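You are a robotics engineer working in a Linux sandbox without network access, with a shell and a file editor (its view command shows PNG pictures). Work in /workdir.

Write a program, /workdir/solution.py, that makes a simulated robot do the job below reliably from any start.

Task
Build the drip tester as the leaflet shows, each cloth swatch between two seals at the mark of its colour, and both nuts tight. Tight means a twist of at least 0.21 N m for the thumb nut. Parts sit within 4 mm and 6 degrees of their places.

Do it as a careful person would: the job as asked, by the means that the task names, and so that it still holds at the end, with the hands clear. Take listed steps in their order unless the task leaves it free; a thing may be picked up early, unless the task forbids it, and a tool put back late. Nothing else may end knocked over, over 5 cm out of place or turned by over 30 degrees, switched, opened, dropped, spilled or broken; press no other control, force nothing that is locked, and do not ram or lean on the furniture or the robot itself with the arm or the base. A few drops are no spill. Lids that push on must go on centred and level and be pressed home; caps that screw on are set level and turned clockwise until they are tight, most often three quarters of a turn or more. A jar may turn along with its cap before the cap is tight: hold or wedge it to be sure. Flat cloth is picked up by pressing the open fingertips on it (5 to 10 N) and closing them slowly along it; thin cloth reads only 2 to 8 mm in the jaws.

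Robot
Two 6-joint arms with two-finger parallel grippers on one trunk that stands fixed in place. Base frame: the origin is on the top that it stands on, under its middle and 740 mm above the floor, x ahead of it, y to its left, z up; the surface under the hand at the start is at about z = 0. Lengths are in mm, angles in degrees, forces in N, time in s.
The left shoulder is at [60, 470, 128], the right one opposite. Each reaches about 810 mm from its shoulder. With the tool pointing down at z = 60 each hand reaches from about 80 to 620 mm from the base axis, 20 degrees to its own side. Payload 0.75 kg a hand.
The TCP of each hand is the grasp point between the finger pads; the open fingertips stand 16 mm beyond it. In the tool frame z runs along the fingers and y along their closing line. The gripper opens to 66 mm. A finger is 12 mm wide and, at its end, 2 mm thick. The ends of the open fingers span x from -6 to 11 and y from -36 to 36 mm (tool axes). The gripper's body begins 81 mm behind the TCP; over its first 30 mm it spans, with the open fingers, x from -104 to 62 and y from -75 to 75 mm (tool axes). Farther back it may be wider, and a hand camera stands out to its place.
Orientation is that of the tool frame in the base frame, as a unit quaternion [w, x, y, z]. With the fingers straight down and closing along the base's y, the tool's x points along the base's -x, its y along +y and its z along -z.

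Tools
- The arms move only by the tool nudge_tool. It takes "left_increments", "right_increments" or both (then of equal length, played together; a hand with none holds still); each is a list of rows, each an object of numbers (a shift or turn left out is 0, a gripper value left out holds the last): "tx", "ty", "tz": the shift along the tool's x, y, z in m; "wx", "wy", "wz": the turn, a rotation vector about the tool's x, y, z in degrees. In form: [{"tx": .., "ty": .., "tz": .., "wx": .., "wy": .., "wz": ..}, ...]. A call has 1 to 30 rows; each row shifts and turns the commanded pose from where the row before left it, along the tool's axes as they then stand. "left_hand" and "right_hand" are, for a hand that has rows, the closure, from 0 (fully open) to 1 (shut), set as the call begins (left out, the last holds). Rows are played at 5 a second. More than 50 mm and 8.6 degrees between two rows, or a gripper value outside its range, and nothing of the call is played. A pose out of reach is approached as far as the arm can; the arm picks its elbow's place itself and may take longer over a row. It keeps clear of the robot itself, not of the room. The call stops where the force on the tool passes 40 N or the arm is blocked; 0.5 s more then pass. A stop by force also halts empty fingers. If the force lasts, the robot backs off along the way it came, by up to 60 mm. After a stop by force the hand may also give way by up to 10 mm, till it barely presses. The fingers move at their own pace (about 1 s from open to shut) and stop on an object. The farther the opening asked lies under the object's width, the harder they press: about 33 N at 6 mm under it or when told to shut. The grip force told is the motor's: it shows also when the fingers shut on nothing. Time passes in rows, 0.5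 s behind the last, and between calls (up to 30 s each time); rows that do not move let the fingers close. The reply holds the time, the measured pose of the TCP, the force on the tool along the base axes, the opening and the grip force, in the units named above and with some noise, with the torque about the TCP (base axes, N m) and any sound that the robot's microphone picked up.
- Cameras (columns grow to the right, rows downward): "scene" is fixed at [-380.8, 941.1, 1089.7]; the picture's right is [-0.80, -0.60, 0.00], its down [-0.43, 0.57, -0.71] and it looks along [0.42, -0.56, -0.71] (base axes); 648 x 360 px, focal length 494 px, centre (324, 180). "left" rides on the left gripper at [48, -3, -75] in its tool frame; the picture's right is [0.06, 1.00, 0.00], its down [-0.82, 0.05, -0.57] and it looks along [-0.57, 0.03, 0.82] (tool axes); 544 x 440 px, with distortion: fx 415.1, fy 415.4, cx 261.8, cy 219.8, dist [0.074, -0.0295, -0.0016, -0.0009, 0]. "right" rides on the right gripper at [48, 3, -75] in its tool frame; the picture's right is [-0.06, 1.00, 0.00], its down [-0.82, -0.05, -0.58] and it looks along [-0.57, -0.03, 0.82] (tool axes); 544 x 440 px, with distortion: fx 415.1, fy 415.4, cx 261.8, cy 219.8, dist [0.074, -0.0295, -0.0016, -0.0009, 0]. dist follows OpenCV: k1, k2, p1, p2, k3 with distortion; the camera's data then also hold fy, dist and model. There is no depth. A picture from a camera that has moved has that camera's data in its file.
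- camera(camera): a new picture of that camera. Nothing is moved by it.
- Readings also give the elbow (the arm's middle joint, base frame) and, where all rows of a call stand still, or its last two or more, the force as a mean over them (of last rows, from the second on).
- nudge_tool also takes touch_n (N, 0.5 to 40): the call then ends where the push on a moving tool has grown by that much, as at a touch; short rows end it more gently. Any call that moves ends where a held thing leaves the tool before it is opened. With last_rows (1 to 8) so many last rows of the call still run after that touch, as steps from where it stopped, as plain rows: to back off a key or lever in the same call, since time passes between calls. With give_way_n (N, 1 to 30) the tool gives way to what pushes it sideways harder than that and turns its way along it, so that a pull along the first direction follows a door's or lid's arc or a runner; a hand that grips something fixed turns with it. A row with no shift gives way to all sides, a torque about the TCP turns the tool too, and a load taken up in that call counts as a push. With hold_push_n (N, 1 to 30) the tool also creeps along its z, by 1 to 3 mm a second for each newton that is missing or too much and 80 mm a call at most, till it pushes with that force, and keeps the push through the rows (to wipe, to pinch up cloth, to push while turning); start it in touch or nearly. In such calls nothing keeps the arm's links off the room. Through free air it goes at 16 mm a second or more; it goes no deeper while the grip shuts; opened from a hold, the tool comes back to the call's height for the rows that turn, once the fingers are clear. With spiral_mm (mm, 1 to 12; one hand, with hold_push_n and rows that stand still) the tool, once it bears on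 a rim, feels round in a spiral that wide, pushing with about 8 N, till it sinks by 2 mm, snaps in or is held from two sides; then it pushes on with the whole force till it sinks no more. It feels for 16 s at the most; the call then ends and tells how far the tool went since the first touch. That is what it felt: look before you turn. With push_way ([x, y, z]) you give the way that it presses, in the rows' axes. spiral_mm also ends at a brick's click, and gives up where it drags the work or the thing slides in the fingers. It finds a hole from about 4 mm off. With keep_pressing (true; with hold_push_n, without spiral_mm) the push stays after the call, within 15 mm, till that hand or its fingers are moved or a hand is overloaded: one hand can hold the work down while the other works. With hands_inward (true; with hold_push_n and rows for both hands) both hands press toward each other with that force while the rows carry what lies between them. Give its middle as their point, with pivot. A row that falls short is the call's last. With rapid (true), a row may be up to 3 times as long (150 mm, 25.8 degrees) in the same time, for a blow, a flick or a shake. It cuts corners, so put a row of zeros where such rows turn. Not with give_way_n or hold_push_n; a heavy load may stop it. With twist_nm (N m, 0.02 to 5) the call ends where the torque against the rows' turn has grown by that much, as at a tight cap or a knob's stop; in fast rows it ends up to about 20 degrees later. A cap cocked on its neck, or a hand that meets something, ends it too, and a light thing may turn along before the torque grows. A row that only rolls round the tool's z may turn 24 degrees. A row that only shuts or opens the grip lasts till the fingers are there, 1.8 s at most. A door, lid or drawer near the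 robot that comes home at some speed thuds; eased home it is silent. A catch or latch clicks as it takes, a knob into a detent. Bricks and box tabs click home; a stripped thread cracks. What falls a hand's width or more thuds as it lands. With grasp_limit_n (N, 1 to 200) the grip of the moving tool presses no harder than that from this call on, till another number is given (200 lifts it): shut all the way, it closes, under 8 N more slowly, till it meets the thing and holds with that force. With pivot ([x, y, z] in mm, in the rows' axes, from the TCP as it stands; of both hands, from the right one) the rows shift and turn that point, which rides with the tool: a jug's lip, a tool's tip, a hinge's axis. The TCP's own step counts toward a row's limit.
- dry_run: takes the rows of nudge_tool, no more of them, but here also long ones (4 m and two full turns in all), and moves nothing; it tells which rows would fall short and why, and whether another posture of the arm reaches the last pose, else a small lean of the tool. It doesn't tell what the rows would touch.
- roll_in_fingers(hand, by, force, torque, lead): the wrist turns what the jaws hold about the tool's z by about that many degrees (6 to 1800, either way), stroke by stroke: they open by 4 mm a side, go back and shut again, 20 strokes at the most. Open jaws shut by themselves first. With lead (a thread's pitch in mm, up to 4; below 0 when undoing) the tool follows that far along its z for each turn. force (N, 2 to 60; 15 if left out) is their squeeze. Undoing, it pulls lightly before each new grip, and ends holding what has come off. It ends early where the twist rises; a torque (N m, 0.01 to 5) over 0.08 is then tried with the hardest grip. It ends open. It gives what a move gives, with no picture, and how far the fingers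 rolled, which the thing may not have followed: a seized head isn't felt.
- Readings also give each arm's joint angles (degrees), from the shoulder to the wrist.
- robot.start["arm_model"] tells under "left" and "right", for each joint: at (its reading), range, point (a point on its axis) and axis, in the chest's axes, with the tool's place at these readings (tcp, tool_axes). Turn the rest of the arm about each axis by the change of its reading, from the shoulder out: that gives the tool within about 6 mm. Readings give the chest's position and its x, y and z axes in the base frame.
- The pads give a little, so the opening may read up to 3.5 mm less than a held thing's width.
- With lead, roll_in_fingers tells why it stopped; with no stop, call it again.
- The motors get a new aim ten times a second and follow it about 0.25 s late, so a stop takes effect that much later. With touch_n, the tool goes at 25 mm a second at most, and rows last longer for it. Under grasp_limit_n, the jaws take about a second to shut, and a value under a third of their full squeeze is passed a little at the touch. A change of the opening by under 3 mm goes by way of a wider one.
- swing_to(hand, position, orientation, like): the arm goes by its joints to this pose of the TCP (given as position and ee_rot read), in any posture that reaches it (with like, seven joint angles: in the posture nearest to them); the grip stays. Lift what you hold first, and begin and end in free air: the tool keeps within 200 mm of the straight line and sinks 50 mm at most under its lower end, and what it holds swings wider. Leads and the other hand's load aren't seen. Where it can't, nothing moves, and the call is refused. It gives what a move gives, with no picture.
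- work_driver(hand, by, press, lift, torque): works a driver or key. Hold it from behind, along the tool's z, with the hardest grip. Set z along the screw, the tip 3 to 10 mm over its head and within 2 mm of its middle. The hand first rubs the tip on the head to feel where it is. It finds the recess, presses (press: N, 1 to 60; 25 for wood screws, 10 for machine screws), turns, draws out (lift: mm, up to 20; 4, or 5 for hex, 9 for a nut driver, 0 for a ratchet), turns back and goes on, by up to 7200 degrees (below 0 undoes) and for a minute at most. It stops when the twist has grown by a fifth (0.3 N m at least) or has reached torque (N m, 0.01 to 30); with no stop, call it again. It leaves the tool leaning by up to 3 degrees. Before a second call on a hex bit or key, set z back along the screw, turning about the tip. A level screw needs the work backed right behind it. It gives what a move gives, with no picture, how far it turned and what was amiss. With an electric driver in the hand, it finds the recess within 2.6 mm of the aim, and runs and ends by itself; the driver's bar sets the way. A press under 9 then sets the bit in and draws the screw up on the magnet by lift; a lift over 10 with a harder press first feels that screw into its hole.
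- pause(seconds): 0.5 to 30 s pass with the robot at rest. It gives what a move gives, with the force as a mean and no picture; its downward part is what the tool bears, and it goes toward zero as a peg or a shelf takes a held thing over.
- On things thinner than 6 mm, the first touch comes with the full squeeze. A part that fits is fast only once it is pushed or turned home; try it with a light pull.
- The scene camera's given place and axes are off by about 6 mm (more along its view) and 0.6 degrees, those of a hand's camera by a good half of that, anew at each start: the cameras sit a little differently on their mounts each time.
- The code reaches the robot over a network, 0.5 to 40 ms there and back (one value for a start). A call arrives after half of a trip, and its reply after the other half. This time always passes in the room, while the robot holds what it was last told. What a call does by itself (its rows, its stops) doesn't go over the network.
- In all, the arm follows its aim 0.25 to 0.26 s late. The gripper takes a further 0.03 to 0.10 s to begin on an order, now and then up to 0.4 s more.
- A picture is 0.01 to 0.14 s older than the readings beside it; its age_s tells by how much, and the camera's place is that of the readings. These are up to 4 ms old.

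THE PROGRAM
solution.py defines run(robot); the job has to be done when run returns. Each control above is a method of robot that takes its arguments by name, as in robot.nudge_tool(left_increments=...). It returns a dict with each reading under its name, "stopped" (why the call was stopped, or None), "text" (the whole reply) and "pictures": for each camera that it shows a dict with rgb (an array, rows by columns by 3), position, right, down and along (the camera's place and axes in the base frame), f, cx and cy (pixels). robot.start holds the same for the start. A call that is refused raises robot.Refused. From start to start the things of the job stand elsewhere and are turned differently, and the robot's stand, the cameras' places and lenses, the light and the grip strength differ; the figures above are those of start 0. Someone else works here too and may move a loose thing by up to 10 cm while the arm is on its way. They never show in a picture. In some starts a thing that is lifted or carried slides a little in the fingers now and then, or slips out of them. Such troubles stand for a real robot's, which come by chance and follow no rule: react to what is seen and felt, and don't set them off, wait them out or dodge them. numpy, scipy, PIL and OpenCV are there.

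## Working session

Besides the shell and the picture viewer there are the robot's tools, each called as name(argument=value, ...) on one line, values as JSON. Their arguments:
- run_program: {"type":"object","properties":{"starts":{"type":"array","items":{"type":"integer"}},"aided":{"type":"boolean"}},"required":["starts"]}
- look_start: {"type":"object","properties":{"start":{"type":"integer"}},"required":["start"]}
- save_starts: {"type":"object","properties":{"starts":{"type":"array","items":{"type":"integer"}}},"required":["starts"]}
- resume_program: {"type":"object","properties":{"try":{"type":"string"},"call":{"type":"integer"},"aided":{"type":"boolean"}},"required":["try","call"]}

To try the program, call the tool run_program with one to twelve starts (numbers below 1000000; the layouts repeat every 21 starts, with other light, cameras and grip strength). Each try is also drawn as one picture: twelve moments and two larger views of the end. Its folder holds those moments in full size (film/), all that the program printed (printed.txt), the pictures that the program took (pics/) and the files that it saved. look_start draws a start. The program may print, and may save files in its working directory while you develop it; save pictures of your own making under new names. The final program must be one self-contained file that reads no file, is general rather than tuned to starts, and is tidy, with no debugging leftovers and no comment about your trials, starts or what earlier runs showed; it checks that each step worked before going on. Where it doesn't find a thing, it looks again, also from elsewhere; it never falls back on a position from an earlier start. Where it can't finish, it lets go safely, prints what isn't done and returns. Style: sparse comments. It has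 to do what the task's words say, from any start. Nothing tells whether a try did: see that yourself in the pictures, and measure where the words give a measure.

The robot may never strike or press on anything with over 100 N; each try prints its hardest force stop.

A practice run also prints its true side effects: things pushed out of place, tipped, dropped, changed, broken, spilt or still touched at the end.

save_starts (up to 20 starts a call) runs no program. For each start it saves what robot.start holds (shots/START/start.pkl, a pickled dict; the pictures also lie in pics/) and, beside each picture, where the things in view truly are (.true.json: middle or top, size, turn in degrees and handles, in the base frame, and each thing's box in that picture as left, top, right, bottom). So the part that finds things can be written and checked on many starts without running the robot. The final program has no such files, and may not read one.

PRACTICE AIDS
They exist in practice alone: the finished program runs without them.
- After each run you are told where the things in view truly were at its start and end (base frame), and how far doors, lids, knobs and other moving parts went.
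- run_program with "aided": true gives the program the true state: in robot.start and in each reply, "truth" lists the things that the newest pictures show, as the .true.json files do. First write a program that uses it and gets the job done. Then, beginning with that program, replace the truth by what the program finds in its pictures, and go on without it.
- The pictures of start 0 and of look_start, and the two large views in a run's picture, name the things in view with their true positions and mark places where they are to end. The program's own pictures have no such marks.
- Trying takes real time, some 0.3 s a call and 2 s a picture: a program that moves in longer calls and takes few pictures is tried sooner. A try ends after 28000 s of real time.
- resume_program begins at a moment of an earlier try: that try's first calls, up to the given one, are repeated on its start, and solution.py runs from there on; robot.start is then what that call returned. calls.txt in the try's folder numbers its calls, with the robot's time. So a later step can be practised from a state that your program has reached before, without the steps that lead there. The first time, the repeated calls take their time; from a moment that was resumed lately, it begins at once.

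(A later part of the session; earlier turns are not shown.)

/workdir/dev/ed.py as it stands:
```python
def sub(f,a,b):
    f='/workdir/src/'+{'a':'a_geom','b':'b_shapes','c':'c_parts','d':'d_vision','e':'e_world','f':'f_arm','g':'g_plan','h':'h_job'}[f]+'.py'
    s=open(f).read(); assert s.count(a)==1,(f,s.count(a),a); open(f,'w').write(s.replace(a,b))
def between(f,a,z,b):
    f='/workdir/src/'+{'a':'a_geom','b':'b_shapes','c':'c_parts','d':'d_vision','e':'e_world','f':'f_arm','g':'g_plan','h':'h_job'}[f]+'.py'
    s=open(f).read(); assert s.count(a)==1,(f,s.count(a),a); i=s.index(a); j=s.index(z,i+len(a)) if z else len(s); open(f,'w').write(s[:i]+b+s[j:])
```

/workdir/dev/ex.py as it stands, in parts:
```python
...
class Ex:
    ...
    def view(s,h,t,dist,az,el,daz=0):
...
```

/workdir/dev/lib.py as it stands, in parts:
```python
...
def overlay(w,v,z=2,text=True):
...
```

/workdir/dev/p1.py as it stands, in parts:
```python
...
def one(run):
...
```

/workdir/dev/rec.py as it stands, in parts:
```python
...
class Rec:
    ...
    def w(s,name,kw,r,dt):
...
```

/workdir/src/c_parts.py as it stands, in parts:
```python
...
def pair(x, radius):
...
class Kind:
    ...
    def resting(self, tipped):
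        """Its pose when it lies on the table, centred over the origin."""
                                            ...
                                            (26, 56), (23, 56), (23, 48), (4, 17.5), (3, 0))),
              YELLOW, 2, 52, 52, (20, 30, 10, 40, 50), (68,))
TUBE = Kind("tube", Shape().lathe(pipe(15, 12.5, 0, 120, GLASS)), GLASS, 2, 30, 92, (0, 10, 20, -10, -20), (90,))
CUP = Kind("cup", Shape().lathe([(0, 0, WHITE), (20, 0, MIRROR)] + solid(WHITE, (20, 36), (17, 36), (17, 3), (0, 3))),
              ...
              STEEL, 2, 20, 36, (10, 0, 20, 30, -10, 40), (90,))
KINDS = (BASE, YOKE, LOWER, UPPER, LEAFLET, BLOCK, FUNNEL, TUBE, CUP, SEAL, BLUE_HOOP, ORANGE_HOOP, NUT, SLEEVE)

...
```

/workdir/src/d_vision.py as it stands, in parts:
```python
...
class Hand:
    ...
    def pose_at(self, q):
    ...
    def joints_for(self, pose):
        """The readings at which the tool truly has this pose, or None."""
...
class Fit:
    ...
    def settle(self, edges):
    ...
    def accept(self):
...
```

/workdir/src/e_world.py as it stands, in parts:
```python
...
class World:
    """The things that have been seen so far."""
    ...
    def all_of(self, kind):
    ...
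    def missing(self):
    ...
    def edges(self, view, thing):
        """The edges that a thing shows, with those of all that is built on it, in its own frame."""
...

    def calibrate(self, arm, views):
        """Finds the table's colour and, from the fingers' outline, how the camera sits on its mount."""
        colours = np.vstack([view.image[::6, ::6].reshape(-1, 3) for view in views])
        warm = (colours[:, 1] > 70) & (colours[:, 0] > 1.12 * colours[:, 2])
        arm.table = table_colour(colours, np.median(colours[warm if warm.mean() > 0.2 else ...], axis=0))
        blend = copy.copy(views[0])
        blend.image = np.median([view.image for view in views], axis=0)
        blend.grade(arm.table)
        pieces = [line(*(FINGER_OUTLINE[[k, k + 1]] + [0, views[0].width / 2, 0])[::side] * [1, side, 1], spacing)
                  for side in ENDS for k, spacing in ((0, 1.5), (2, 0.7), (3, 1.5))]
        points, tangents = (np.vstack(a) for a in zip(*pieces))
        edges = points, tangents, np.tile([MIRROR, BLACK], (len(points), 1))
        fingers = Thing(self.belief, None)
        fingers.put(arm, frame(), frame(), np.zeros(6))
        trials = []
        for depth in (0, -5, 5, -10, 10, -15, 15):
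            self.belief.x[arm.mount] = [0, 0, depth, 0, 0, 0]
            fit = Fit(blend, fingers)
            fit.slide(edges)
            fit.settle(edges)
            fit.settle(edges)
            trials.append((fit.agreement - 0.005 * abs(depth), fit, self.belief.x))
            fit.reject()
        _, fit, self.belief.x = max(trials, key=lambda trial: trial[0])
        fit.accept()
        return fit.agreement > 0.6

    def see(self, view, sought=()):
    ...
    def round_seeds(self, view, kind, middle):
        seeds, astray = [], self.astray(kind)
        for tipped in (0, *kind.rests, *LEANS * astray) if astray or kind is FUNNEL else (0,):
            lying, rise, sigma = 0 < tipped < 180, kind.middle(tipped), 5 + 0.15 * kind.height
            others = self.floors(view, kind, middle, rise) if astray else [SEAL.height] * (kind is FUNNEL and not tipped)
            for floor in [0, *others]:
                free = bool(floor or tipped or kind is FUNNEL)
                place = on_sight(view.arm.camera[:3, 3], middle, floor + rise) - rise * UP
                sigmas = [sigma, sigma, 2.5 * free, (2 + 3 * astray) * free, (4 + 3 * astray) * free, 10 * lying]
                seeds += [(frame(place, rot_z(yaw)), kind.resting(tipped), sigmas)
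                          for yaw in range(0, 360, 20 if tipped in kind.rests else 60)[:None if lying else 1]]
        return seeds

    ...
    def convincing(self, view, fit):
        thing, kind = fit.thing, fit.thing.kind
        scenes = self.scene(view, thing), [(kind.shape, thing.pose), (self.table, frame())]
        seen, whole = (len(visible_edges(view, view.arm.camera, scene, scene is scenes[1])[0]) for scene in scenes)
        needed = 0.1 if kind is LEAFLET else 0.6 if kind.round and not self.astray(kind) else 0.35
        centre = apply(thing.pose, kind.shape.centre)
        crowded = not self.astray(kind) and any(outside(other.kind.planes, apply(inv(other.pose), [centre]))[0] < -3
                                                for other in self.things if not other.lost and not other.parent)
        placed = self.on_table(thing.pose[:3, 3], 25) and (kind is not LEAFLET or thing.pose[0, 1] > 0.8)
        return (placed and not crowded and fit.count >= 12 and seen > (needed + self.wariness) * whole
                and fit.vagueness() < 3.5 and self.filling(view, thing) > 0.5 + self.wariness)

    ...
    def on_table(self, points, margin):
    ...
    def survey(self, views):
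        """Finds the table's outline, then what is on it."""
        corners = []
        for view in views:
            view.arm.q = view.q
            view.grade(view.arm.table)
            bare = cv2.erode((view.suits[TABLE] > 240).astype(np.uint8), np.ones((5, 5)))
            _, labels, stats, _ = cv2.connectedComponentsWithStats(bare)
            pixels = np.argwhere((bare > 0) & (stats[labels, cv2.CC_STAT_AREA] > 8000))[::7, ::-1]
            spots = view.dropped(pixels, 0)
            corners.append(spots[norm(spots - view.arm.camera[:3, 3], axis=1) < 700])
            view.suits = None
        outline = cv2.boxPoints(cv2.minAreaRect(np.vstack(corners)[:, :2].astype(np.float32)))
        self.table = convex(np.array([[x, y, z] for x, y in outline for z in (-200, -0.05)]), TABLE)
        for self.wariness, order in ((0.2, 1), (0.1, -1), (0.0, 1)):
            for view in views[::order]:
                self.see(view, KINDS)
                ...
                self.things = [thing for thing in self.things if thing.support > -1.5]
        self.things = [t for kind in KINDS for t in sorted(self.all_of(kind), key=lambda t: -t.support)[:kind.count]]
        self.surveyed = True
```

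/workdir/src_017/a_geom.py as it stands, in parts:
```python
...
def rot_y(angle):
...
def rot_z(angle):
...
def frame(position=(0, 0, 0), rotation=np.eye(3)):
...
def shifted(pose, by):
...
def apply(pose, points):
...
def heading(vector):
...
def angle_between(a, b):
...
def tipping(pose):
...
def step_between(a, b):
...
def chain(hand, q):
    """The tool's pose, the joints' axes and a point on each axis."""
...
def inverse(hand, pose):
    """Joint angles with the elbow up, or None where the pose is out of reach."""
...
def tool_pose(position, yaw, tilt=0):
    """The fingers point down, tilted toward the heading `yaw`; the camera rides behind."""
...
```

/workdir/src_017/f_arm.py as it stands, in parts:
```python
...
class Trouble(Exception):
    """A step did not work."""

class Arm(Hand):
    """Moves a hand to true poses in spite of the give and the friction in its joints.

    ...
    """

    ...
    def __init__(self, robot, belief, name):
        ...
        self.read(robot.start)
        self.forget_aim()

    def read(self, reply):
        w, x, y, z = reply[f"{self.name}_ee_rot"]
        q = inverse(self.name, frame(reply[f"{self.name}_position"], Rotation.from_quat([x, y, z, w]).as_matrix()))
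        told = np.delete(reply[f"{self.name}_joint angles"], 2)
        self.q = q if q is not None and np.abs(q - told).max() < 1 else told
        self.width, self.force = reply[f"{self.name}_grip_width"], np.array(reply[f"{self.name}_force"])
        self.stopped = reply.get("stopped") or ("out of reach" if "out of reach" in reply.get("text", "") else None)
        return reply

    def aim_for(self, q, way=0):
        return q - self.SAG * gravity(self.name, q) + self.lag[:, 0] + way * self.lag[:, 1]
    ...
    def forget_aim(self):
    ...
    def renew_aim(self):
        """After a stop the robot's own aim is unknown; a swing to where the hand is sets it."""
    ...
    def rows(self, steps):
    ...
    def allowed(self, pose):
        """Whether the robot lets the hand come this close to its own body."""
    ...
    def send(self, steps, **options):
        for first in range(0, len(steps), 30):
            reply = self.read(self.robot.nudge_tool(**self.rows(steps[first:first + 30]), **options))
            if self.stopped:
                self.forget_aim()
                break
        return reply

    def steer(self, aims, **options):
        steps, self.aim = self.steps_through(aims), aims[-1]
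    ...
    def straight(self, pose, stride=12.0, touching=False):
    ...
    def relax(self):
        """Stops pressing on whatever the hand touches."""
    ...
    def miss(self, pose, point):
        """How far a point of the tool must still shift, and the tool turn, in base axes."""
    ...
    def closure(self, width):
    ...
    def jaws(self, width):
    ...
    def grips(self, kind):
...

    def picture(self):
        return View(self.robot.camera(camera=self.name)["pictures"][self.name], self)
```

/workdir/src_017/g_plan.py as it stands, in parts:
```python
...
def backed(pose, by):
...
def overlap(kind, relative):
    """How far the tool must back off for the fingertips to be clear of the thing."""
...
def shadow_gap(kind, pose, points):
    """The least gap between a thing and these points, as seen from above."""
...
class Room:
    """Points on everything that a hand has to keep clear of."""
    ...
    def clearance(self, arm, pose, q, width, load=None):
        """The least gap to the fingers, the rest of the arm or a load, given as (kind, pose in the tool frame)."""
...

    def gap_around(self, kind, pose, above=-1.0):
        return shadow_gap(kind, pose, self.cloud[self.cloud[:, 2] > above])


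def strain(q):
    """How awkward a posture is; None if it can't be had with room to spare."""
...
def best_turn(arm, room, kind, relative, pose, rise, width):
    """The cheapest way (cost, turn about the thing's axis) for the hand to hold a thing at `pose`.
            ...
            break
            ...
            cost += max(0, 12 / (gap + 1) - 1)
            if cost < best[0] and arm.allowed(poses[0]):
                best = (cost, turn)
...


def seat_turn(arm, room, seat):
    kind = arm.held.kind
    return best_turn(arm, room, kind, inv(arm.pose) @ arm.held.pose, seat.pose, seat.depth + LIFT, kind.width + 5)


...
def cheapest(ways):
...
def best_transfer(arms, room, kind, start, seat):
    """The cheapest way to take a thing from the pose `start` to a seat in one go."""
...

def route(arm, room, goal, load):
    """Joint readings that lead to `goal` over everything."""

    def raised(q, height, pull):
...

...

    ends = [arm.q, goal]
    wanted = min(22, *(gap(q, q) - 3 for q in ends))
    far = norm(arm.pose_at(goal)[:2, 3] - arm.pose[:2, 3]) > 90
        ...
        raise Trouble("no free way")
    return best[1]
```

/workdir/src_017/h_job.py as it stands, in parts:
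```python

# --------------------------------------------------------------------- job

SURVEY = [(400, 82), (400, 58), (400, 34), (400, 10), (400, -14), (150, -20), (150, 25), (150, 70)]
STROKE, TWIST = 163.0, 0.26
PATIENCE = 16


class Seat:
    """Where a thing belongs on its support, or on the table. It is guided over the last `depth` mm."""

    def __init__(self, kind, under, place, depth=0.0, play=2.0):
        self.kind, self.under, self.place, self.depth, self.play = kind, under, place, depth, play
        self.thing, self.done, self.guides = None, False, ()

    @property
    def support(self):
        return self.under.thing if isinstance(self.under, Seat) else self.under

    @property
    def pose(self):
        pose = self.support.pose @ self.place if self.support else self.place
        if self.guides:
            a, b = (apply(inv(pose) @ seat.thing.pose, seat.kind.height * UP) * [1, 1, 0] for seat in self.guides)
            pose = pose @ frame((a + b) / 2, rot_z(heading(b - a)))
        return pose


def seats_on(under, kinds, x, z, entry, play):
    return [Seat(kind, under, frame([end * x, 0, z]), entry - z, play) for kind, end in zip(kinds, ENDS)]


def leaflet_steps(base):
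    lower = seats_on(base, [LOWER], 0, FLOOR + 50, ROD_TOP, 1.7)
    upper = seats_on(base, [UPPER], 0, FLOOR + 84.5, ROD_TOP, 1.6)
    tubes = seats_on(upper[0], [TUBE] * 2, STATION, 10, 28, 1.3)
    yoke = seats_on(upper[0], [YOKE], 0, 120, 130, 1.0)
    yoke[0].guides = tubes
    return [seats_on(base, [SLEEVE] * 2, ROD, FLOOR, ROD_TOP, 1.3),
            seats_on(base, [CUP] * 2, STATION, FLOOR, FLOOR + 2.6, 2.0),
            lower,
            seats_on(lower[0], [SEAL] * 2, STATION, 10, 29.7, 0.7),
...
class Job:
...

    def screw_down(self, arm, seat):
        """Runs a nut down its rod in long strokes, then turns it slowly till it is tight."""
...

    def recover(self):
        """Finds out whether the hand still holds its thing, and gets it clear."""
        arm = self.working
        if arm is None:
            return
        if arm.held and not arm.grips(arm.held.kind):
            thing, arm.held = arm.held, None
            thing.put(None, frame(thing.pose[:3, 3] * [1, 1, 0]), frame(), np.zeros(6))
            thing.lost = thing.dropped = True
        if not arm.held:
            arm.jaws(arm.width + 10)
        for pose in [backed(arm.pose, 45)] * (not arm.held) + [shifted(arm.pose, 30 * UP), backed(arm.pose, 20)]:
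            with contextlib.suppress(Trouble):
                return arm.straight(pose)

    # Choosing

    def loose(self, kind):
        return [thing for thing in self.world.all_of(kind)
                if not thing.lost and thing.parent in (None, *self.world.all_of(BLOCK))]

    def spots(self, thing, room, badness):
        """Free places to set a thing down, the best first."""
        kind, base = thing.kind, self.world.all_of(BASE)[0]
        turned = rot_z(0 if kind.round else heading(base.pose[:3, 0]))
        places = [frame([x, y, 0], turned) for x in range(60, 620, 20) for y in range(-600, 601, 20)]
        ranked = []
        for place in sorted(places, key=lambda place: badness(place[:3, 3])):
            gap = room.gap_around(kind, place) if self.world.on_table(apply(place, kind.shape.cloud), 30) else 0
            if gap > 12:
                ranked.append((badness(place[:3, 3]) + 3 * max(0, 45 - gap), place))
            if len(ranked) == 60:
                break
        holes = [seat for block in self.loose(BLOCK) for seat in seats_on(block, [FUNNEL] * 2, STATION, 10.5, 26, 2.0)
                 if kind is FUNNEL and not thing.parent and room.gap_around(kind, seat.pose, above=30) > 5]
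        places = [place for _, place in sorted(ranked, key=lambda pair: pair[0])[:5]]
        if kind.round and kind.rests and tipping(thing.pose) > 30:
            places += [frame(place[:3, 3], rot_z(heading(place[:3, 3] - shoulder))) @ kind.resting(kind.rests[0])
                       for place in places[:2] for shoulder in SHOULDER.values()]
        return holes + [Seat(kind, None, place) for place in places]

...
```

```bash
cd /workdir/dev; python - <<'E'
from ed import *
# world
sub('e','''        self.things = [t for kind in KINDS for t in sorted(self.all_of(kind), key=lambda t: -t.support)[:kind.count]]
''','''        found = sorted((thing for thing in self.things if not thing.lost), key=lambda thing: -thing.support)
        self.things = [thing for kind in KINDS for thing in [t for t in found if t.kind is kind][:kind.count]]
''')
sub('e','''        placed = self.on_table(thing.pose[:3, 3], 25) and (kind is not LEAFLET or thing.pose[0, 1] > 0.8)
''','''        reach = min(norm(centre - shoulder) for shoulder in SHOULDER.values())
        placed = self.on_table(centre, 25) and (thing.pose[0, 1] > 0.8 if kind is LEAFLET else reach < 650)
''')
sub('e',"for tipped in (0, *kind.rests, *LEANS * astray) if astray or kind is FUNNEL else (0,):",
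 "for tipped in (0, *kind.rests, *LEANS) if astray else (0, *kind.rests[:kind is FUNNEL]):")
sub('e','''    def calibrate(self, arm, views):''','''    def insight(self, view, q, thing):
        """How much of a thing's outline, in its worst direction, the camera would see at these joint readings."""
        before, view.arm.q = view.arm.q, q
        _, tangents, sides = self.edges(view, thing)
        view.arm.q = before
        level = tangents[DISTINCT[tuple(sides.T)], :2]
        return np.linalg.eigvalsh(level.T @ level)[0]

    def calibrate(self, arm, views):''')
sub('e','''        _, fit, self.belief.x = max(trials, key=lambda trial: trial[0])
        fit.accept()
        return fit.agreement > 0.6
''','''        _, fit, found = max(trials, key=lambda trial: trial[0])
        self.belief.x = found
        if fit.agreement > 0.5:
            fit.accept()
        else:
            self.belief.x[arm.mount] = 0
''')
sub('d','''    @property
    def root(self):''','''    def set_loose(self, lost):
        """Leaves it where it is believed to be, but no longer as part of a hand or the base."""
        pose = self.pose
        anchor = frame(pose[:3, 3] * [1, 1, not lost])
        self.put(None, anchor, frame() if lost else inv(anchor) @ pose, [2, 2, 2, 3, 3, 3])
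        self.lost, self.askew = lost, True

    @property
    def root(self):''')
# parts
sub('c',"(20, 30, 10, 40, 50), (68,))","(20, 30, 10, 40, 50), (68, 180))")
sub('c',"(0, 10, 20, -10, -20), (90,))","(0, 10, 20, -10, -20, 30, 40), (90,))")
sub('c',"KINDS = (","REVERSIBLE = (SLEEVE, TUBE, NUT)\nKINDS = (")
# arm
sub('f','''            reply = self.read(self.robot.nudge_tool(**self.rows(steps[first:first + 30]), **options))
            if self.stopped:
                self.forget_aim()
                break
        return reply
''','''            try:
                self.read(self.robot.nudge_tool(**self.rows(steps[first:first + 30]), **options))
            except self.robot.Refused as refusal:
                self.stopped = str(refusal)
            if self.stopped:
                return self.forget_aim()
''')
sub('f','''None)
        return reply
''','''None)
''')
sub('f','''            self.forget_aim()
        if self.stopped:
            raise Trouble(f"the {self.name} arm was stopped: {self.stopped}")

    def follow''','''            self.forget_aim()
        if self.held and not self.grips(self.held.kind):
            raise Trouble(f"the {self.held.kind.name} slipped out of the fingers")
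        if self.stopped:
            raise Trouble(f"the {self.name} arm was stopped: {self.stopped}")

    def follow''')
sub('f','''    def picture(self):''','''    @property
    def load(self):
        """The kind of the held thing and its pose in the tool frame, or None."""
        return self.held and (self.held.kind, inv(self.pose) @ self.held.pose)

    def picture(self):''')
sub('f','''class Arm(Hand):''','''class Defeat(Exception):
    """The job can't be finished."""


class Arm(Hand):''')
# plan
sub('g',"if cost < best[0] and arm.allowed(poses[0]):","if cost < best[0] and arm.allowed(poses[0]) and arm.allowed(poses[2]):")
sub('g','''    kind = arm.held.kind
    return best_turn(arm, room, kind, inv(arm.pose) @ arm.held.pose, seat.pose, seat.depth + LIFT, kind.width + 5)''',
'''    return best_turn(arm, room, *arm.load, seat.pose, seat.depth + LIFT, arm.held.kind.width + 5)''')
sub('g','''    def gap_around(self''','''    def admits(self, arm, pose, gap):
        q = arm.joints_for(pose)
        return strain(q) is not None and self.clearance(arm, pose, q, arm.width, arm.load) > gap and arm.allowed(pose)

    def gap_around(self''')
sub('g','''def route(arm, room, goal, load):
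    """Joint readings that lead to `goal` over everything."""
''','''def route(arm, room, goal):
    """Joint readings that lead to `goal` over everything."""
    load = arm.load
''')
between('g','    wanted = min(22, *(gap','    return best[1]','''    wanted = [min(22, gap(q, q) - 3) for q in ends]
    far = norm(arm.pose_at(goal)[:2, 3] - arm.pose[:2, 3]) > 90
    hang = -apply(arm.pose @ load[1], load[0].shape.points)[:, 2].min() + arm.pose[2, 3] if load else 16
    best = (-np.inf, None)
    for pull, height in itertools.product((0, 0.2, 0.4), (150 * far + hang + np.arange(0, 250, 50))):
        up, over = (raised(q, height, pull) for q in ends)
        gaps = np.array([gap(arm.q, up), gap(up, over), gap(over, goal)])
        margins = np.array([wanted[0], 22 if far else max(*wanted, 8), wanted[1]])
        least = ((gaps - margins) / np.clip(margins - 3, 6, None)).min()
        best = max(best, (least, [up, over, goal]), key=lambda way: way[0])
        if least >= 0:
            break
    if best[0] < -1:
        raise Trouble("no free way")
''')
E
python - <<'E'
s=open('/workdir/src/h_job.py').read()
i=s.index('    def screw_down'); j=s.index('    def recover'); screw=s[i:j]
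new='''
# --------------------------------------------------------------------- job

SURVEY = [(400, 82), (400, 58), (400, 34), (400, 10), (400, -14), (150, -20), (150, 25), (150, 70)]
STROKE, TWIST, THREAD = 163.0, 0.26, 8.0
PATIENCE = 20


class Seat:
    """Where a thing belongs on its support, or on the table. It is guided over the last `depth` mm."""

    def __init__(self, kind, under, place, depth=0.0, play=2.0):
        self.kind, self.under, self.place, self.depth, self.play = kind, under, place, depth, play
        self.thing, self.done, self.guides = None, False, ()

    @property
    def support(self):
        return self.under.thing if isinstance(self.under, Seat) else self.under

    @property
    def pose(self):
        pose = self.support.pose @ self.place if self.support else self.place
        if self.guides:
            a, b = (apply(inv(pose) @ seat.thing.pose, seat.kind.height * UP) * [1, 1, 0] for seat in self.guides)
            pose = pose @ frame((a + b) / 2, rot_z(heading(b - a)))
        return pose

    def holds(self, thing):
        relative = inv(self.pose) @ thing.pose
        return (norm(relative[:2, 3]) < 3.5 and tipping(relative) < 7
                and -5 < relative[2, 3] < 4 + THREAD * (self.kind is NUT))

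    def take(self, thing):
        """From now on the thing is believed to sit here; a nut has yet to be screwed down."""
        turn = 0.3 * (not self.kind.round)
        if not self.support:
            anchor = frame(self.place[:3, 3] * [1, 1, 0])
            thing.put(None, anchor, inv(anchor) @ self.place, [2, 2, 0, 0, 0, 6 * turn])
        elif self.kind is NUT:
            thing.put(self.support, shifted(self.place, THREAD * UP), frame(), [0.4, 0.4, 3, 0.3, 0.3, 0])
        else:
            thing.put(self.support, self.place, frame(), np.array([0.7, 0.7, 0.3, 0.5, 0.5, turn]) * self.play)
        self.thing, self.done, thing.askew = thing, self.kind is not NUT, tipping(self.place) > 1


def seats_on(under, kinds, x, z, entry, play):
    return [Seat(kind, under, frame([end * x, 0, z]), entry - z, play) for kind, end in zip(kinds, ENDS)]


def leaflet_steps(base):
    lower = seats_on(base, [LOWER], 0, FLOOR + 50, ROD_TOP, 1.7)
    upper = seats_on(base, [UPPER], 0, FLOOR + 84.5, ROD_TOP, 1.6)
    tubes = seats_on(upper[0], [TUBE] * 2, STATION, 10, 28, 1.3)
    yoke = seats_on(upper[0], [YOKE], 0, 120, 130, 1.0)
    yoke[0].guides = tubes
    return [seats_on(base, [SLEEVE] * 2, ROD, FLOOR, ROD_TOP, 1.3),
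            seats_on(base, [CUP] * 2, STATION, FLOOR + 1, FLOOR + 5, 2.0),
            lower,
            seats_on(lower[0], [SEAL] * 2, STATION, 10, 29.7, 0.7),
            seats_on(lower[0], [BLUE_HOOP, ORANGE_HOOP], STATION, 18, 29.7, 0.7),
            seats_on(lower[0], [SEAL] * 2, STATION, 26, 29.7, 0.7),
            upper,
            seats_on(base, [NUT] * 2, ROD, FLOOR + 95, ROD_TOP, 1.0),
            tubes,
            yoke,
            seats_on(yoke[0], [FUNNEL] * 2, STATION, 1.5, 17, 2.0)]


class Job:
    def __init__(self, robot):
        self.world, self.steps = World(), None
        self.arms = [Arm(robot, self.world.belief, name) for name in SIDE]
        self.working, self.view, self.shunted = None, None, collections.Counter()

    # Moving and looking

    def rest_pose(self, arm, radius=300, inward=0, tilt=0):
        azimuth = SIDE[arm.name] * inward
        return tool_pose(SHOULDER[arm.name] * [1, 1, 0] + rot_z(azimuth) @ [radius, 0, 260], azimuth, tilt)

    def look(self, arm):
        self.view = arm.picture()
        self.world.see(self.view)

    def travel(self, arm, pose, opening=OPEN):
        if self.working not in (arm, None):
            self.park()
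        self.working = arm
        goal = arm.joints_for(pose)
        if goal is None:
            raise Trouble("out of reach")
        if not arm.aim_known:
            arm.renew_aim()
        arm.follow(route(arm, Room(self.world), goal), **({} if arm.held else arm.closure(opening)))

    def park(self):
        if self.working:
            self.travel(self.working, self.rest_pose(self.working))
        self.working = None

    def survey(self):
        views = []
        for arm in self.arms:
            arm.renew_aim()
            arm.follow([inverse(arm.name, self.rest_pose(arm))])
        for arm in self.arms:
            taken = []
            for radius, inward in SURVEY:
                arm.follow([inverse(arm.name, self.rest_pose(arm, radius, inward, -13))])
                taken.append(arm.picture())
            arm.follow([inverse(arm.name, self.rest_pose(arm))])
            self.world.calibrate(arm, taken)
            views += taken
        postures = [arm.q for arm in self.arms]
        self.world.survey(views)
        for arm, q in zip(self.arms, postures):
            arm.q = q

    def examine(self, point, tried):
        """Looks down on a point, from a pose unlike those already tried."""
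        ways = []
        for arm, tilt, turn, height in itertools.product(self.arms, (0, 20, 40), (0, -40, 40), (220, 290)):
            rotation = tool_pose(point, heading(point - SHOULDER[arm.name]) + turn, tilt)[:3, :3]
            sight = rotation @ [-0.42, 0, 0.9]
            pose = frame(point + sight * (height - 0.5 * point[2]) / sight[2], rotation)
            cost = strain(arm.joints_for(pose))
            if cost is not None and all(norm(pose[:3, 3] - other[:3, 3]) > 45 for other in tried):
                cost += tilt / 20 + abs(turn) / 40 + height / 100 + (arm is not self.working) + 4 * bool(arm.held)
                ways.append((cost, arm, pose))
        room = Room(self.world)
        for _, arm, pose in sorted(ways, key=lambda way: way[0]):
            if room.admits(arm, pose, 30):
                tried.append(pose)
                try:
                    self.travel(arm, pose)
                except Trouble:
                    return self.recover()
                return self.look(arm)

    def search(self, kinds, rounds):
        """Looks round where things of these kinds were last seen, then so many times all over the table."""
        gone = [thing.pose[:3, 3] * [1, 1, 0] for kind in kinds for thing in self.world.all_of(kind) if thing.lost]
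        points = [point + rot_z(turn) @ [far, 0, 0] for point in gone for far, turn in
                  [(0, 0), (90, 0), (90, 120), (90, 240), (0, 0), (140, 60), (140, 180), (140, 300)]]
        grid = [np.array([x, y, 0.0]) for x in (60, 250, 440, 620) for y in range(-600, 601, 200)]
        points += sorted(grid, key=lambda point: min([norm(point - place) for place in gone] or [point[1]])) * rounds
        tried = []
        for point in points:
            if set(kinds) & set(self.world.missing()):
                self.examine(point, tried)

    def peek(self, arm, hover, thing, tried):
        """Looks past what the hand holds at the thing under it."""
        room, ways = Room(self.world), []
        for back, aside in itertools.product((0, 60, 120), (-70, 0, 70)):
            pose = shifted(hover, rot_z(heading(hover[:3, 0])) @ [back, aside, 5])
            if (back, aside) not in tried and room.admits(arm, pose, 15):
                insight = self.world.insight(self.view, arm.joints_for(pose), thing)
                ways.append((np.hypot(back, aside) / 10 - min(insight, 40), back, aside, pose))
        if ways:
            _, back, aside, pose = cheapest(ways)
            tried.append((back, aside))
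            self.travel(arm, pose)
            self.look(arm)

    # Handling

    def pick(self, thing, transfer):
        arm, kind, start = transfer.arm, thing.kind, thing.pose
        clear = overlap(kind, transfer.relative)

        def target(back):
            return backed(thing.pose @ frame(rotation=rot_z(transfer.turn)) @ inv(transfer.relative), back)

        planned = target(0)
        self.world.failed.append(planned)
        for move, back in ((lambda pose: self.travel(arm, pose, kind.opening), HOVER), (arm.straight, 8)):
            move(target(clear + back))
            self.look(arm)
            if thing.lost or norm(step_between(planned, target(0)) / np.repeat([18, 12], 3)) > 1:
                self.world.failed.pop()
                raise Trouble(f"the {kind.name} is not where it was")
        arm.straight(target(clear + 2), stride=5)
        arm.settle(target(clear + 2), PAD, [1.8, 1.8, 4, 2, 2, 2])
        arm.straight(target(0), stride=8)
        arm.settle(target(0), PAD, [2, 2, 1.5, 2, 2, 2], tries=2)
        if norm(arm.miss(target(0), PAD)[:3]) > 6:
            raise Trouble(f"the fingers don't get to the {kind.name}")
        relative = inv(arm.pose) @ thing.pose
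        arm.jaws(0)
        if not arm.grips(kind):
            raise Trouble(f"the fingers missed the {kind.name}")
        self.world.failed.pop()
        relative[1, 3] -= apply(relative, kind.grip * UP)[1]
        thing.put(arm, frame(PAD), frame(-PAD) @ relative, np.multiply([1, 0.3, 1, 1, 2, 1], 1 + thing.askew))
        arm.held = thing
        arm.straight(shifted(arm.pose, LIFT * UP))

    def place(self, arm, seat):
        thing, kind, support = arm.held, arm.held.kind, seat.support
        turn = seat_turn(arm, Room(self.world), seat)[1]
        if turn is None:
            raise Trouble(f"no way to set the {kind.name} down")
        start, offset, peeks = seat.pose, np.zeros(3), [(0, 0)]

        def target(rise):
            return shifted(seat.pose @ frame(rotation=rot_z(turn)), rise * UP + offset) @ inv(thing.pose) @ arm.pose

        def check():
            if support and (support.root.lost or norm(seat.pose[:3, 3] - start[:3, 3]) > 20):
                raise Trouble(f"the {support.root.kind.name} is not where it was")

        self.travel(arm, target(seat.depth + LIFT))
        self.look(arm)
        check()
        hidden = support and ((support.root.agreement or 0) < 0.7 or self.world.insight(self.view, arm.q, support.root) < 6)
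        across = 1.1 if support else 3
        tolerances = [across, across, 4, 1.5, 1.5, 8 if kind.round else across / (kind.high[0] * DEG)]
        entered = max(seat.depth - 8, -3)
        for attempt in range(7):
            if support and (attempt in (2, 5) or hidden and not attempt):
                arm.straight(target(seat.depth + LIFT))
                self.peek(arm, target(seat.depth + LIFT), support.root, peeks)
                check()
                self.travel(arm, target(seat.depth + LIFT))
            arm.straight(target(seat.depth + 11))
            self.look(arm)
            check()
            offset = rot_z(90 * attempt) @ [max(seat.play, 1.3) * (attempt > 2), 0, 0]
            arm.straight(target(seat.depth + 4), stride=5)
            arm.settle(target(seat.depth + 4), arm.load[1][:3, 3], tolerances)
            log("  homed", arm.miss(target(seat.depth + 4), arm.load[1][:3, 3]).round(2))
            arm.straight(target(entered), stride=4, touching=True)
            log("  rise", apply(inv(seat.pose), thing.pose[:3, 3]), entered)
            if thing.pose[2, 3] - seat.pose[2, 3] < (max(entered + 5, 2.3) if support else 6):
                break
        else:
            self.world.failed.append(target(0))
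            arm.straight(target(seat.depth + LIFT))
            raise Trouble(f"the {kind.name} does not go in")
        offset = np.zeros(3)
        if entered > -3 and kind is not NUT:
            arm.straight(target(-3), stride=10, touching=True)
            log("  deep", apply(inv(seat.pose), thing.pose[:3, 3]))
        self.release(arm, seat)

    def release(self, arm, seat):
        thing, clear = arm.held, overlap(*arm.load)
        arm.relax()
        arm.jaws(thing.kind.width + 6)
        arm.held = None
        seat.take(thing)
        if seat.support and thing.kind is NUT:
            return self.screw_down(arm, seat)
        arm.straight(backed(arm.pose, clear + HOVER))
        self.look(arm)

    def confirm(self, seat):
        """Checks by sight that a thing sits in its seat; if it doesn't, the seat is open again."""
        thing, tried = seat.thing, []
        for looks_left in (2, 1, 0):
            gone = thing.agreement is not None and thing.agreement < 0.3
            if not gone and seat.holds(thing):
                return
            if looks_left:
                self.examine(seat.pose[:3, 3], tried)
        thing.set_loose(lost=gone)
        seat.thing, seat.done = None, False
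        raise Trouble(f"the {seat.kind.name} does not sit in its place")

'''+screw+'''    def recover(self):
        """Finds out whether the hand still holds its thing, and gets it clear."""
        arm = self.working
        if arm is None:
            return
        if arm.held and not arm.grips(arm.held.kind):
            arm.held.set_loose(lost=True)
            arm.held = None
        if not arm.held:
            arm.jaws(arm.width + 10)
        if Room(self.world).clearance(arm, arm.pose, arm.q, arm.width, arm.load) < 15:
            for pose in [backed(arm.pose, 45)] * (not arm.held) + [shifted(arm.pose, 30 * UP), backed(arm.pose, 20)]:
                with contextlib.suppress(Trouble):
                    return arm.straight(pose)

    # Choosing

    def loose(self, kind):
        return [thing for thing in self.world.all_of(kind)
                if not thing.root.lost and thing.parent in (None, *self.world.all_of(BLOCK))]

    def spots(self, thing, room, badness, count=5):
        """Free places to set a thing down, the best first."""
        kind, base = thing.kind, self.world.all_of(BASE)[0]
        turned = rot_z(0 if kind.round else heading(base.pose[:3, 0]))
        ranked = []
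        for point in sorted((np.array([x, y, 0.0]) for x in range(60, 620, 20) for y in range(-600, 601, 20)), key=badness):
            place = frame(point, turned)
            gap = room.gap_around(kind, place) if self.world.on_table(apply(place, kind.shape.cloud), 30) else 0
            if gap > 12:
                ranked.append((badness(point) + 3 * max(0, 45 - gap), place))
            if len(ranked) == 20 * count:
                break
        places = []
        for _, place in sorted(ranked, key=lambda pair: pair[0]):
            if len(places) < count and all(norm(place[:3, 3] - other[:3, 3]) > 35 for other in places):
                places.append(place)
        if kind.rests and tipping(thing.pose) > 30:
            lying = [frame(place[:3, 3], rot_z(heading(shoulder - place[:3, 3]))) @ kind.resting(kind.rests[0])
                     for place in places[:3] for shoulder in SHOULDER.values()]
            places += [place for place in lying if room.gap_around(kind, place) > 12]
        holes = [seat for block in self.loose(BLOCK) for seat in seats_on(block, [FUNNEL] * 2, STATION, 10.5, 26, 2.0)
                 if kind is FUNNEL and thing.parent is not block and room.gap_around(kind, seat.pose, above=30) > 5]
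        return holes + [Seat(kind, None, place) for place in places]

    def spots_near(self, thing, room, count=5):
        here = thing.pose[:3, 3]
        return self.spots(thing, room, lambda p: abs(norm(p - here) - 130) / 3
                          + abs(min(norm(p - shoulder) for shoulder in SHOULDER.values()) - 400) / 2, count)

    def ways_to(self, thing, seat, room):
        """Moves (cost, thing, transfer, seat) that take a thing to its seat or to a place on the way."""
        transfer = best_transfer(self.arms, room, thing.kind, thing.pose, seat)
        yield transfer.cost, thing, transfer, seat
        between = self.spots(thing, room, lambda p: max(norm(p - s) for s in SHOULDER.values()) + max(0, 170 - norm(p)))
        for spot in between + (self.spots_near(thing, room) if tipping(thing.pose) > 30 else []):
            transfer = best_transfer(self.arms, room, thing.kind, thing.pose, spot)
            if transfer.arm:
                onward = best_transfer(self.arms, room, thing.kind, spot.pose, seat)
                yield 4 + transfer.cost / 2 + onward.cost + 3 * (thing.kind is FUNNEL and not spot.support), thing, transfer, spot

    def choose_top(self, thing, seat):
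        """Either end of a lying thing with like ends will do for its top; takes the handier one."""
        offsets, costs = (thing.offset, thing.offset @ frame(thing.kind.height * UP, rot_y(180))), []
        for thing.offset in offsets:
            costs.append(cheapest(self.ways_to(thing, seat, Room(self.world, [thing])))[0])
        thing.offset = offsets[np.argmin(costs)]

    def next_move(self, seats):
        """The thing to take, how, and where to: its seat, a place on the way, or out of another's way."""
        base = self.world.all_of(BASE)[0]
        options = [(thing, seat) for seat in seats for thing in self.loose(seat.kind)]
        options = [(thing, seat) for thing, seat in options if shadow_gap(BASE, base.pose, thing.pose[None, :3, 3]) < 10] or options
        for thing, seat in dict(options).items():
            if thing.kind in REVERSIBLE and tipping(thing.pose) > 60:
                self.choose_top(thing, seat)
        ways = [self.ways_to(thing, seat, Room(self.world, [thing])) for thing, seat in options]
        best = cheapest([next(way) for way in ways])
        if best[0] > 9:
            best = cheapest([best, *itertools.chain(*ways)])
        if best[0] < 16:
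            return best[1:]
        hindrances = []
        for (thing, seat), kind in itertools.product(options, KINDS):
            for other in self.loose(kind) if kind.width else ():
                gap = min(shadow_gap(thing.kind, pose, apply(other.pose, kind.shape.cloud)) for pose in (thing.pose, seat.pose))
                if other is not thing and gap < 30 + kind.height / 2 and self.shunted[other] < 2:
                    cost = cheapest(self.ways_to(thing, seat, Room(self.world, [thing, other])))[0]
                    hindrances.append((min(cost, 40) + gap / 20, other))
        for cost, other in sorted(hindrances, key=lambda pair: pair[0]):
            room = Room(self.world, [other])
            for spot in self.spots_near(other, room) if cost + 5 < best[0] else ():
                transfer = best_transfer(self.arms, room, other.kind, other.pose, spot)
                if transfer.arm:
                    self.shunted[other] += 1
                    return other, transfer, spot
        if best[0] < np.inf:
            return best[1:]
        tried = []
        for thing in 2 * list(dict(options)):
            self.examine(thing.pose[:3, 3], tried)
        raise Trouble(f"the {seats[0].kind.name} can't be got at")

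    def put_down(self, arm, seats):
        """Takes what a hand holds to one of the seats, or else to a free place."""
        room = Room(self.world)
        own = [seat for seat in seats if seat.kind is arm.held.kind and not seat.thing]
        cost, seat = cheapest([(np.inf, None)] + [(seat_turn(arm, room, seat)[0], seat) for seat in own])
        if cost == np.inf:
            spots = self.spots_near(arm.held, room, 25)
            cost, seat = cheapest([(seat_turn(arm, room, spot)[0] + k / 4, spot) for k, spot in enumerate(spots)])
        self.place(arm, seat)

    def find(self, kind):
        self.search([kind], rounds=0 if self.loose(kind) else 2)
        if not self.loose(kind):
            raise Defeat(f"no {kind.name} is to be found")

    def advance(self, step, afresh):
        """Makes one move toward filling the seats of a step."""
        self.find(BASE)
        seats = [seat for seat in step if not seat.done]
        for arm in self.arms:
            if arm.held:
                return self.put_down(arm, [] if afresh else seats)
        for seat in seats:
            if seat.thing:
                return self.screw_down(min(self.arms, key=lambda arm: norm(seat.pose[:3, 3] - SHOULDER[arm.name])), seat)
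        for kind in dict.fromkeys(seat.kind for seat in seats):
            self.find(kind)
        for seat in seats:
            for thing in filter(seat.holds, self.loose(seat.kind)):
                return seat.take(thing)
        thing, transfer, seat = self.next_move(seats)
        self.pick(thing, transfer)
        self.place(transfer.arm, seat)

    def build(self):
        if not self.steps:
            self.survey()
            self.search([kind for kind in KINDS if kind is not BLOCK], rounds=1)
            self.find(BASE)
            self.steps = leaflet_steps(self.loose(BASE)[0])
        for step in self.steps:
            moves, troubles = 0, []
            while not all(seat.done for seat in step):
                moves += 1
                if moves > PATIENCE:
                    raise Defeat("; ".join(dict.fromkeys(troubles)) or "too many moves")
                try:
                    self.advance(step, afresh=len(troubles) % 2 == 0)
                    for seat in step:
                        if seat.done and seat.kind is not NUT:
                            self.confirm(seat)
                except Trouble as trouble:
                    troubles.append(str(trouble))
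                    self.recover()

    def withdraw(self):
        """Sets down whatever is held, and takes the hands out of the way."""
        for _ in range(4):
            try:
                for arm in self.arms:
                    if arm.held:
                        self.put_down(arm, [])
                return self.park()
            except Trouble:
                self.recover()


def run(robot):
    job = Job(robot)
    try:
        job.build()
    except (Defeat, Trouble) as reason:
        undone = [seat.kind.name for step in job.steps or () for seat in step if not seat.done]
        print(f"Not finished: {reason}. Still to be built in: {', '.join(undone) or 'all parts'}.")
    job.withdraw()
'''
open('/workdir/src/h_job.py','w').write(new)
E
cat > harness.py <<'E'
"""dev wrapper: logging, overlays, checkpoints. config in /workdir/dev/cfg.json"""
import json,os,io,traceback,functools,random
import lib
from lib import *
from rec import Rec
KN={k.name:k for k in KINDS}
class P(pickle.Pickler):
    def persistent_id(s,o):
        if isinstance(o,Kind): return o.name
        if isinstance(o,Rec): return 'robot'
    def reducer_override(s,o):
        if isinstance(o,View):
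            d=dict(o.__dict__,image=None,suits=None); return (object.__new__,(View,),d)
        return NotImplemented
class U(pickle.Unpickler):
    robot=None
    def persistent_load(s,i): return s.robot if i=='robot' else KN[i]
def restore(f,robot=None):
    u=U(open(f,'rb')); u.robot=robot; return u.load()
def run(robot):
    cfg=json.load(open('/workdir/dev/cfg.json')); cv2.setNumThreads(1)
    R=Rec(robot); out=open('trace.txt','w'); t0=time.time(); os.makedirs('ov',exist_ok=True); os.makedirs('ck',exist_ok=True)
    R.deadline=t0+cfg.get('limit',2400)
    if cfg.get('resume'):
        job=restore(cfg['resume'],R); R.n=job._n
        for a in job.arms: a.read(robot.start) if a.name+'_position' in robot.start else 0
    else: job=Job(R)
    def log(*a): print('%4d'%(R.n-1),*a,file=out,flush=True)
    lib.log=log
    def wrap_(cls,name,after=None,before=None):
        f=getattr(cls,name)
        @functools.wraps(f)
        def g(s,*a,**k):
            if before: before(s,*a,**k)
            r=f(s,*a,**k)
            if after: after(r,s,*a,**k)
            return r
        setattr(cls,name,g)
    def ck(s,*a):
        s._n=R.n; P(open('ck/%04d.pkl'%(R.n-1),'wb')).dump(s)
    def nm(r,s,seats):
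        t,tr,seat=r; log('MOVE t=%.0f real=%.0f'%(R.clock,time.time()-t0),t.kind.name,t.pose[:3,3].round(),'tip %.0f'%tipping(t.pose),tr.arm.name,'cost %.1f tilt %.0f turn %d'%(tr.cost,angle_between(tr.relative[:3,2],-UP),tr.turn),'->',seat.support.kind.name if seat.support else 'table',seat.place[:3,3])
        if cfg.get('stop') and seat.support and t.kind.name==cfg['stop']: raise SystemExit
    wrap_(Job,'next_move',nm); wrap_(Job,'advance',None,lambda s,*a,**k:ck(s))
    def seen(r,w,v,*a):
        if not w.surveyed: return
        h=v.arm.held
        log('  look',' '.join('%s:%.2f%s'%(t.kind.name[:4],t.agreement,'?'*t.lost) for t in w.things if t.agreement is not None and (t.parent or t.agreement<.6 or t.kind is BASE or norm(t.pose[:3,3]-v.arm.pose[:3,3])<110)),('held '+str(w.belief.x[h.slot])) if h else '','B',*[b.pose[:2,3].round(1) for b in w.all_of(BASE)])
        cv2.imwrite('ov/%04d.jpg'%(R.n-1),overlay(w,v),[cv2.IMWRITE_JPEG_QUALITY,88])
    def pre(w,v,*a):
        if w.surveyed and (cfg.get('keep') or w.missing()): P(open('ck/see%04d.pkl'%(R.n-1),'wb')).dump((w,v.arm))
    wrap_(World,'see',seen,pre)
    def ad(r,w,v,kind,seeds):
        if r and w.surveyed: log('  FOUND',kind.name,[(t.pose[:3,3].round(),'tip %.0f'%tipping(t.pose),'%.2f'%t.agreement) for t in w.all_of(kind) if t.agreement is not None and not t.parent])
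    wrap_(World,'adopt',ad)
    def fol(r,a,path,*x,**k):
        if job.steps is None: return
        g=a.pose_at(path[-1]); log('  %s to'%a.name[0],g[:3,3].round(1),'miss',a.miss(g,PAD).round(1),'F',a.force.round())
    wrap_(Arm,'follow',fol)
    wrap_(Arm,'jaws',lambda r,a,w,**k:log('  jaws',w,'->',a.width,a.stopped or ''))
    for n in ('pick','place','release','park','recover','examine','screw_down','put_down','peek'):
        wrap_(Job,n,None,lambda s,*a,n=n,**k:log(' '+n))
    wrap_(Job,'release',lambda r,s,arm,seat,*a:log('  SEATED',seat.thing and step_between(seat.pose,seat.thing.pose).round(1),seat.thing and seat.thing.agreement))
    ti=Trouble.__init__
    nt=[0]; nd=[0]
    def tinit(s,*a):
        log('TROUBLE',*a); Exception.__init__(s,*a); nt[0]+=1
        if nt[0]>cfg.get('troubles',10)+nd[0]: raise SystemExit
    Trouble.__init__=tinit
    # practice drops: open the jaws during a carry
    drops=cfg.get('drops',{}); rng=random.Random(str(robot.start.get('left_position'))+str(cfg.get('seed',0))); armed=[0]; had=collections.Counter()
    def picked(r,s,thing,tr):
        n=thing.kind.name; armed[0]=had[n]<cfg.get('each',1) and rng.random()<drops.get(n,drops.get('all',0))
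    wrap_(Job,'pick',picked)
    send=Arm.send
    def send2(a,steps,**o):
        if not(armed[0] and a.held and len(steps)>6): return send(a,steps,**o)
        armed[0]=0; nd[0]+=1; had[a.held.kind.name]+=1; k=rng.randint(1,min(len(steps)-2,15)); send(a,steps[:k])
        if a.stopped: return
        send(a,steps[k:k+5],**a.closure(a.held.kind.width+7)); a.jaws(0); log('DROP',a.held.kind.name,k,len(steps),a.held.pose[:3,3].round()); a.forget_aim(); a.stopped='dropped'
    Arm.send=send2
    try:
        if cfg.get('exec'): exec(open(cfg['exec']).read(),dict(globals(),job=job,robot=R,log=log,t0=t0))
        else:
            try: job.build()
            except (Defeat,Trouble) as e: log('DEFEAT',e); print('defeat',str(e)[:100])
            job.withdraw()
    except SystemExit: log('exit')
    except Exception:
        log('CRASH',traceback.format_exc()); print(traceback.format_exc()[-300:])
    ck(job); log('END t=%.0f real=%.0f'%(R.clock,time.time()-t0)); print('real %.0f'%(time.time()-t0),'troubles',nt[0],'drops',nd[0],'open',[x.kind.name for st in job.steps or [] for x in st if not x.done][:2])
E
cat p1.py; cat ../solution.py; python -m pyflakes --version
```

```text
# offline plan check on survey logs
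from v2 import *
class FR: pass
def mk(run):
    L=load(run); r=FR(); r.start=L[0][3]; job=Job(r); w=job.world; H={a.name:a for a in job.arms}; views=[]
    for k,n,kw,rr,dt in L:
        if n=='nudge_tool': [a.read(rr) for a in job.arms]
        if n=='camera': views.append(View(rr['pictures'][kw['camera']],H[kw['camera']]))
    qs=[a.q for a in job.arms]
    for h in SIDE: w.calibrate(H[h],[v for v in views if v.arm is H[h]])
    w.survey(views)
    for a,q in zip(job.arms,qs): a.q=q; a.robot=None
    job.robot=None
    return job
Arm.allowed=lambda s,p: True
def one(run):
    import harness; cv2.setNumThreads(1); f='/workdir/tmp/job_%s.pkl'%run
    if not os.path.exists(f): harness.P(open(f,'wb')).dump(mk(run))
    job=harness.restore(f); job.world.failed=[]; job.shunted=collections.Counter(); job.steps=leaflet_steps(job.loose(BASE)[0]); out=[]; t0=time.time()
    for step in job.steps:
        while seats:=[s for s in step if not s.done]:
            try: t,tr,seat=job.next_move(seats)
            except Exception as e: out.append('FAIL %s %r'%(seats[0].kind.name,e)); break
            out.append('%s%s:%s%.0f/%.0f'%('' if seat.support and seat.support.kind is not BLOCK else '>>' if seat.support else '>',t.kind.name[:4],tr.arm.name[0],angle_between(tr.relative[:3,2],-UP),tr.cost))
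            t.put(seat.support,seat.place,frame(),np.zeros(6)); seat.thing=t; seat.done=True
            if len(out)>40: break
        if 'FAIL' in out[-1]: break
    return '%s %.0fs '%(run,time.time()-t0)+' '.join(out)
if __name__=='__main__':
    with mp.Pool(2) as p:
        for s in p.imap(one,sys.argv[1:]): print(s,flush=True)
import sys; sys.path.insert(0,'/workdir/dev')
from harness import run
python3.13: No module named pyflakes
```

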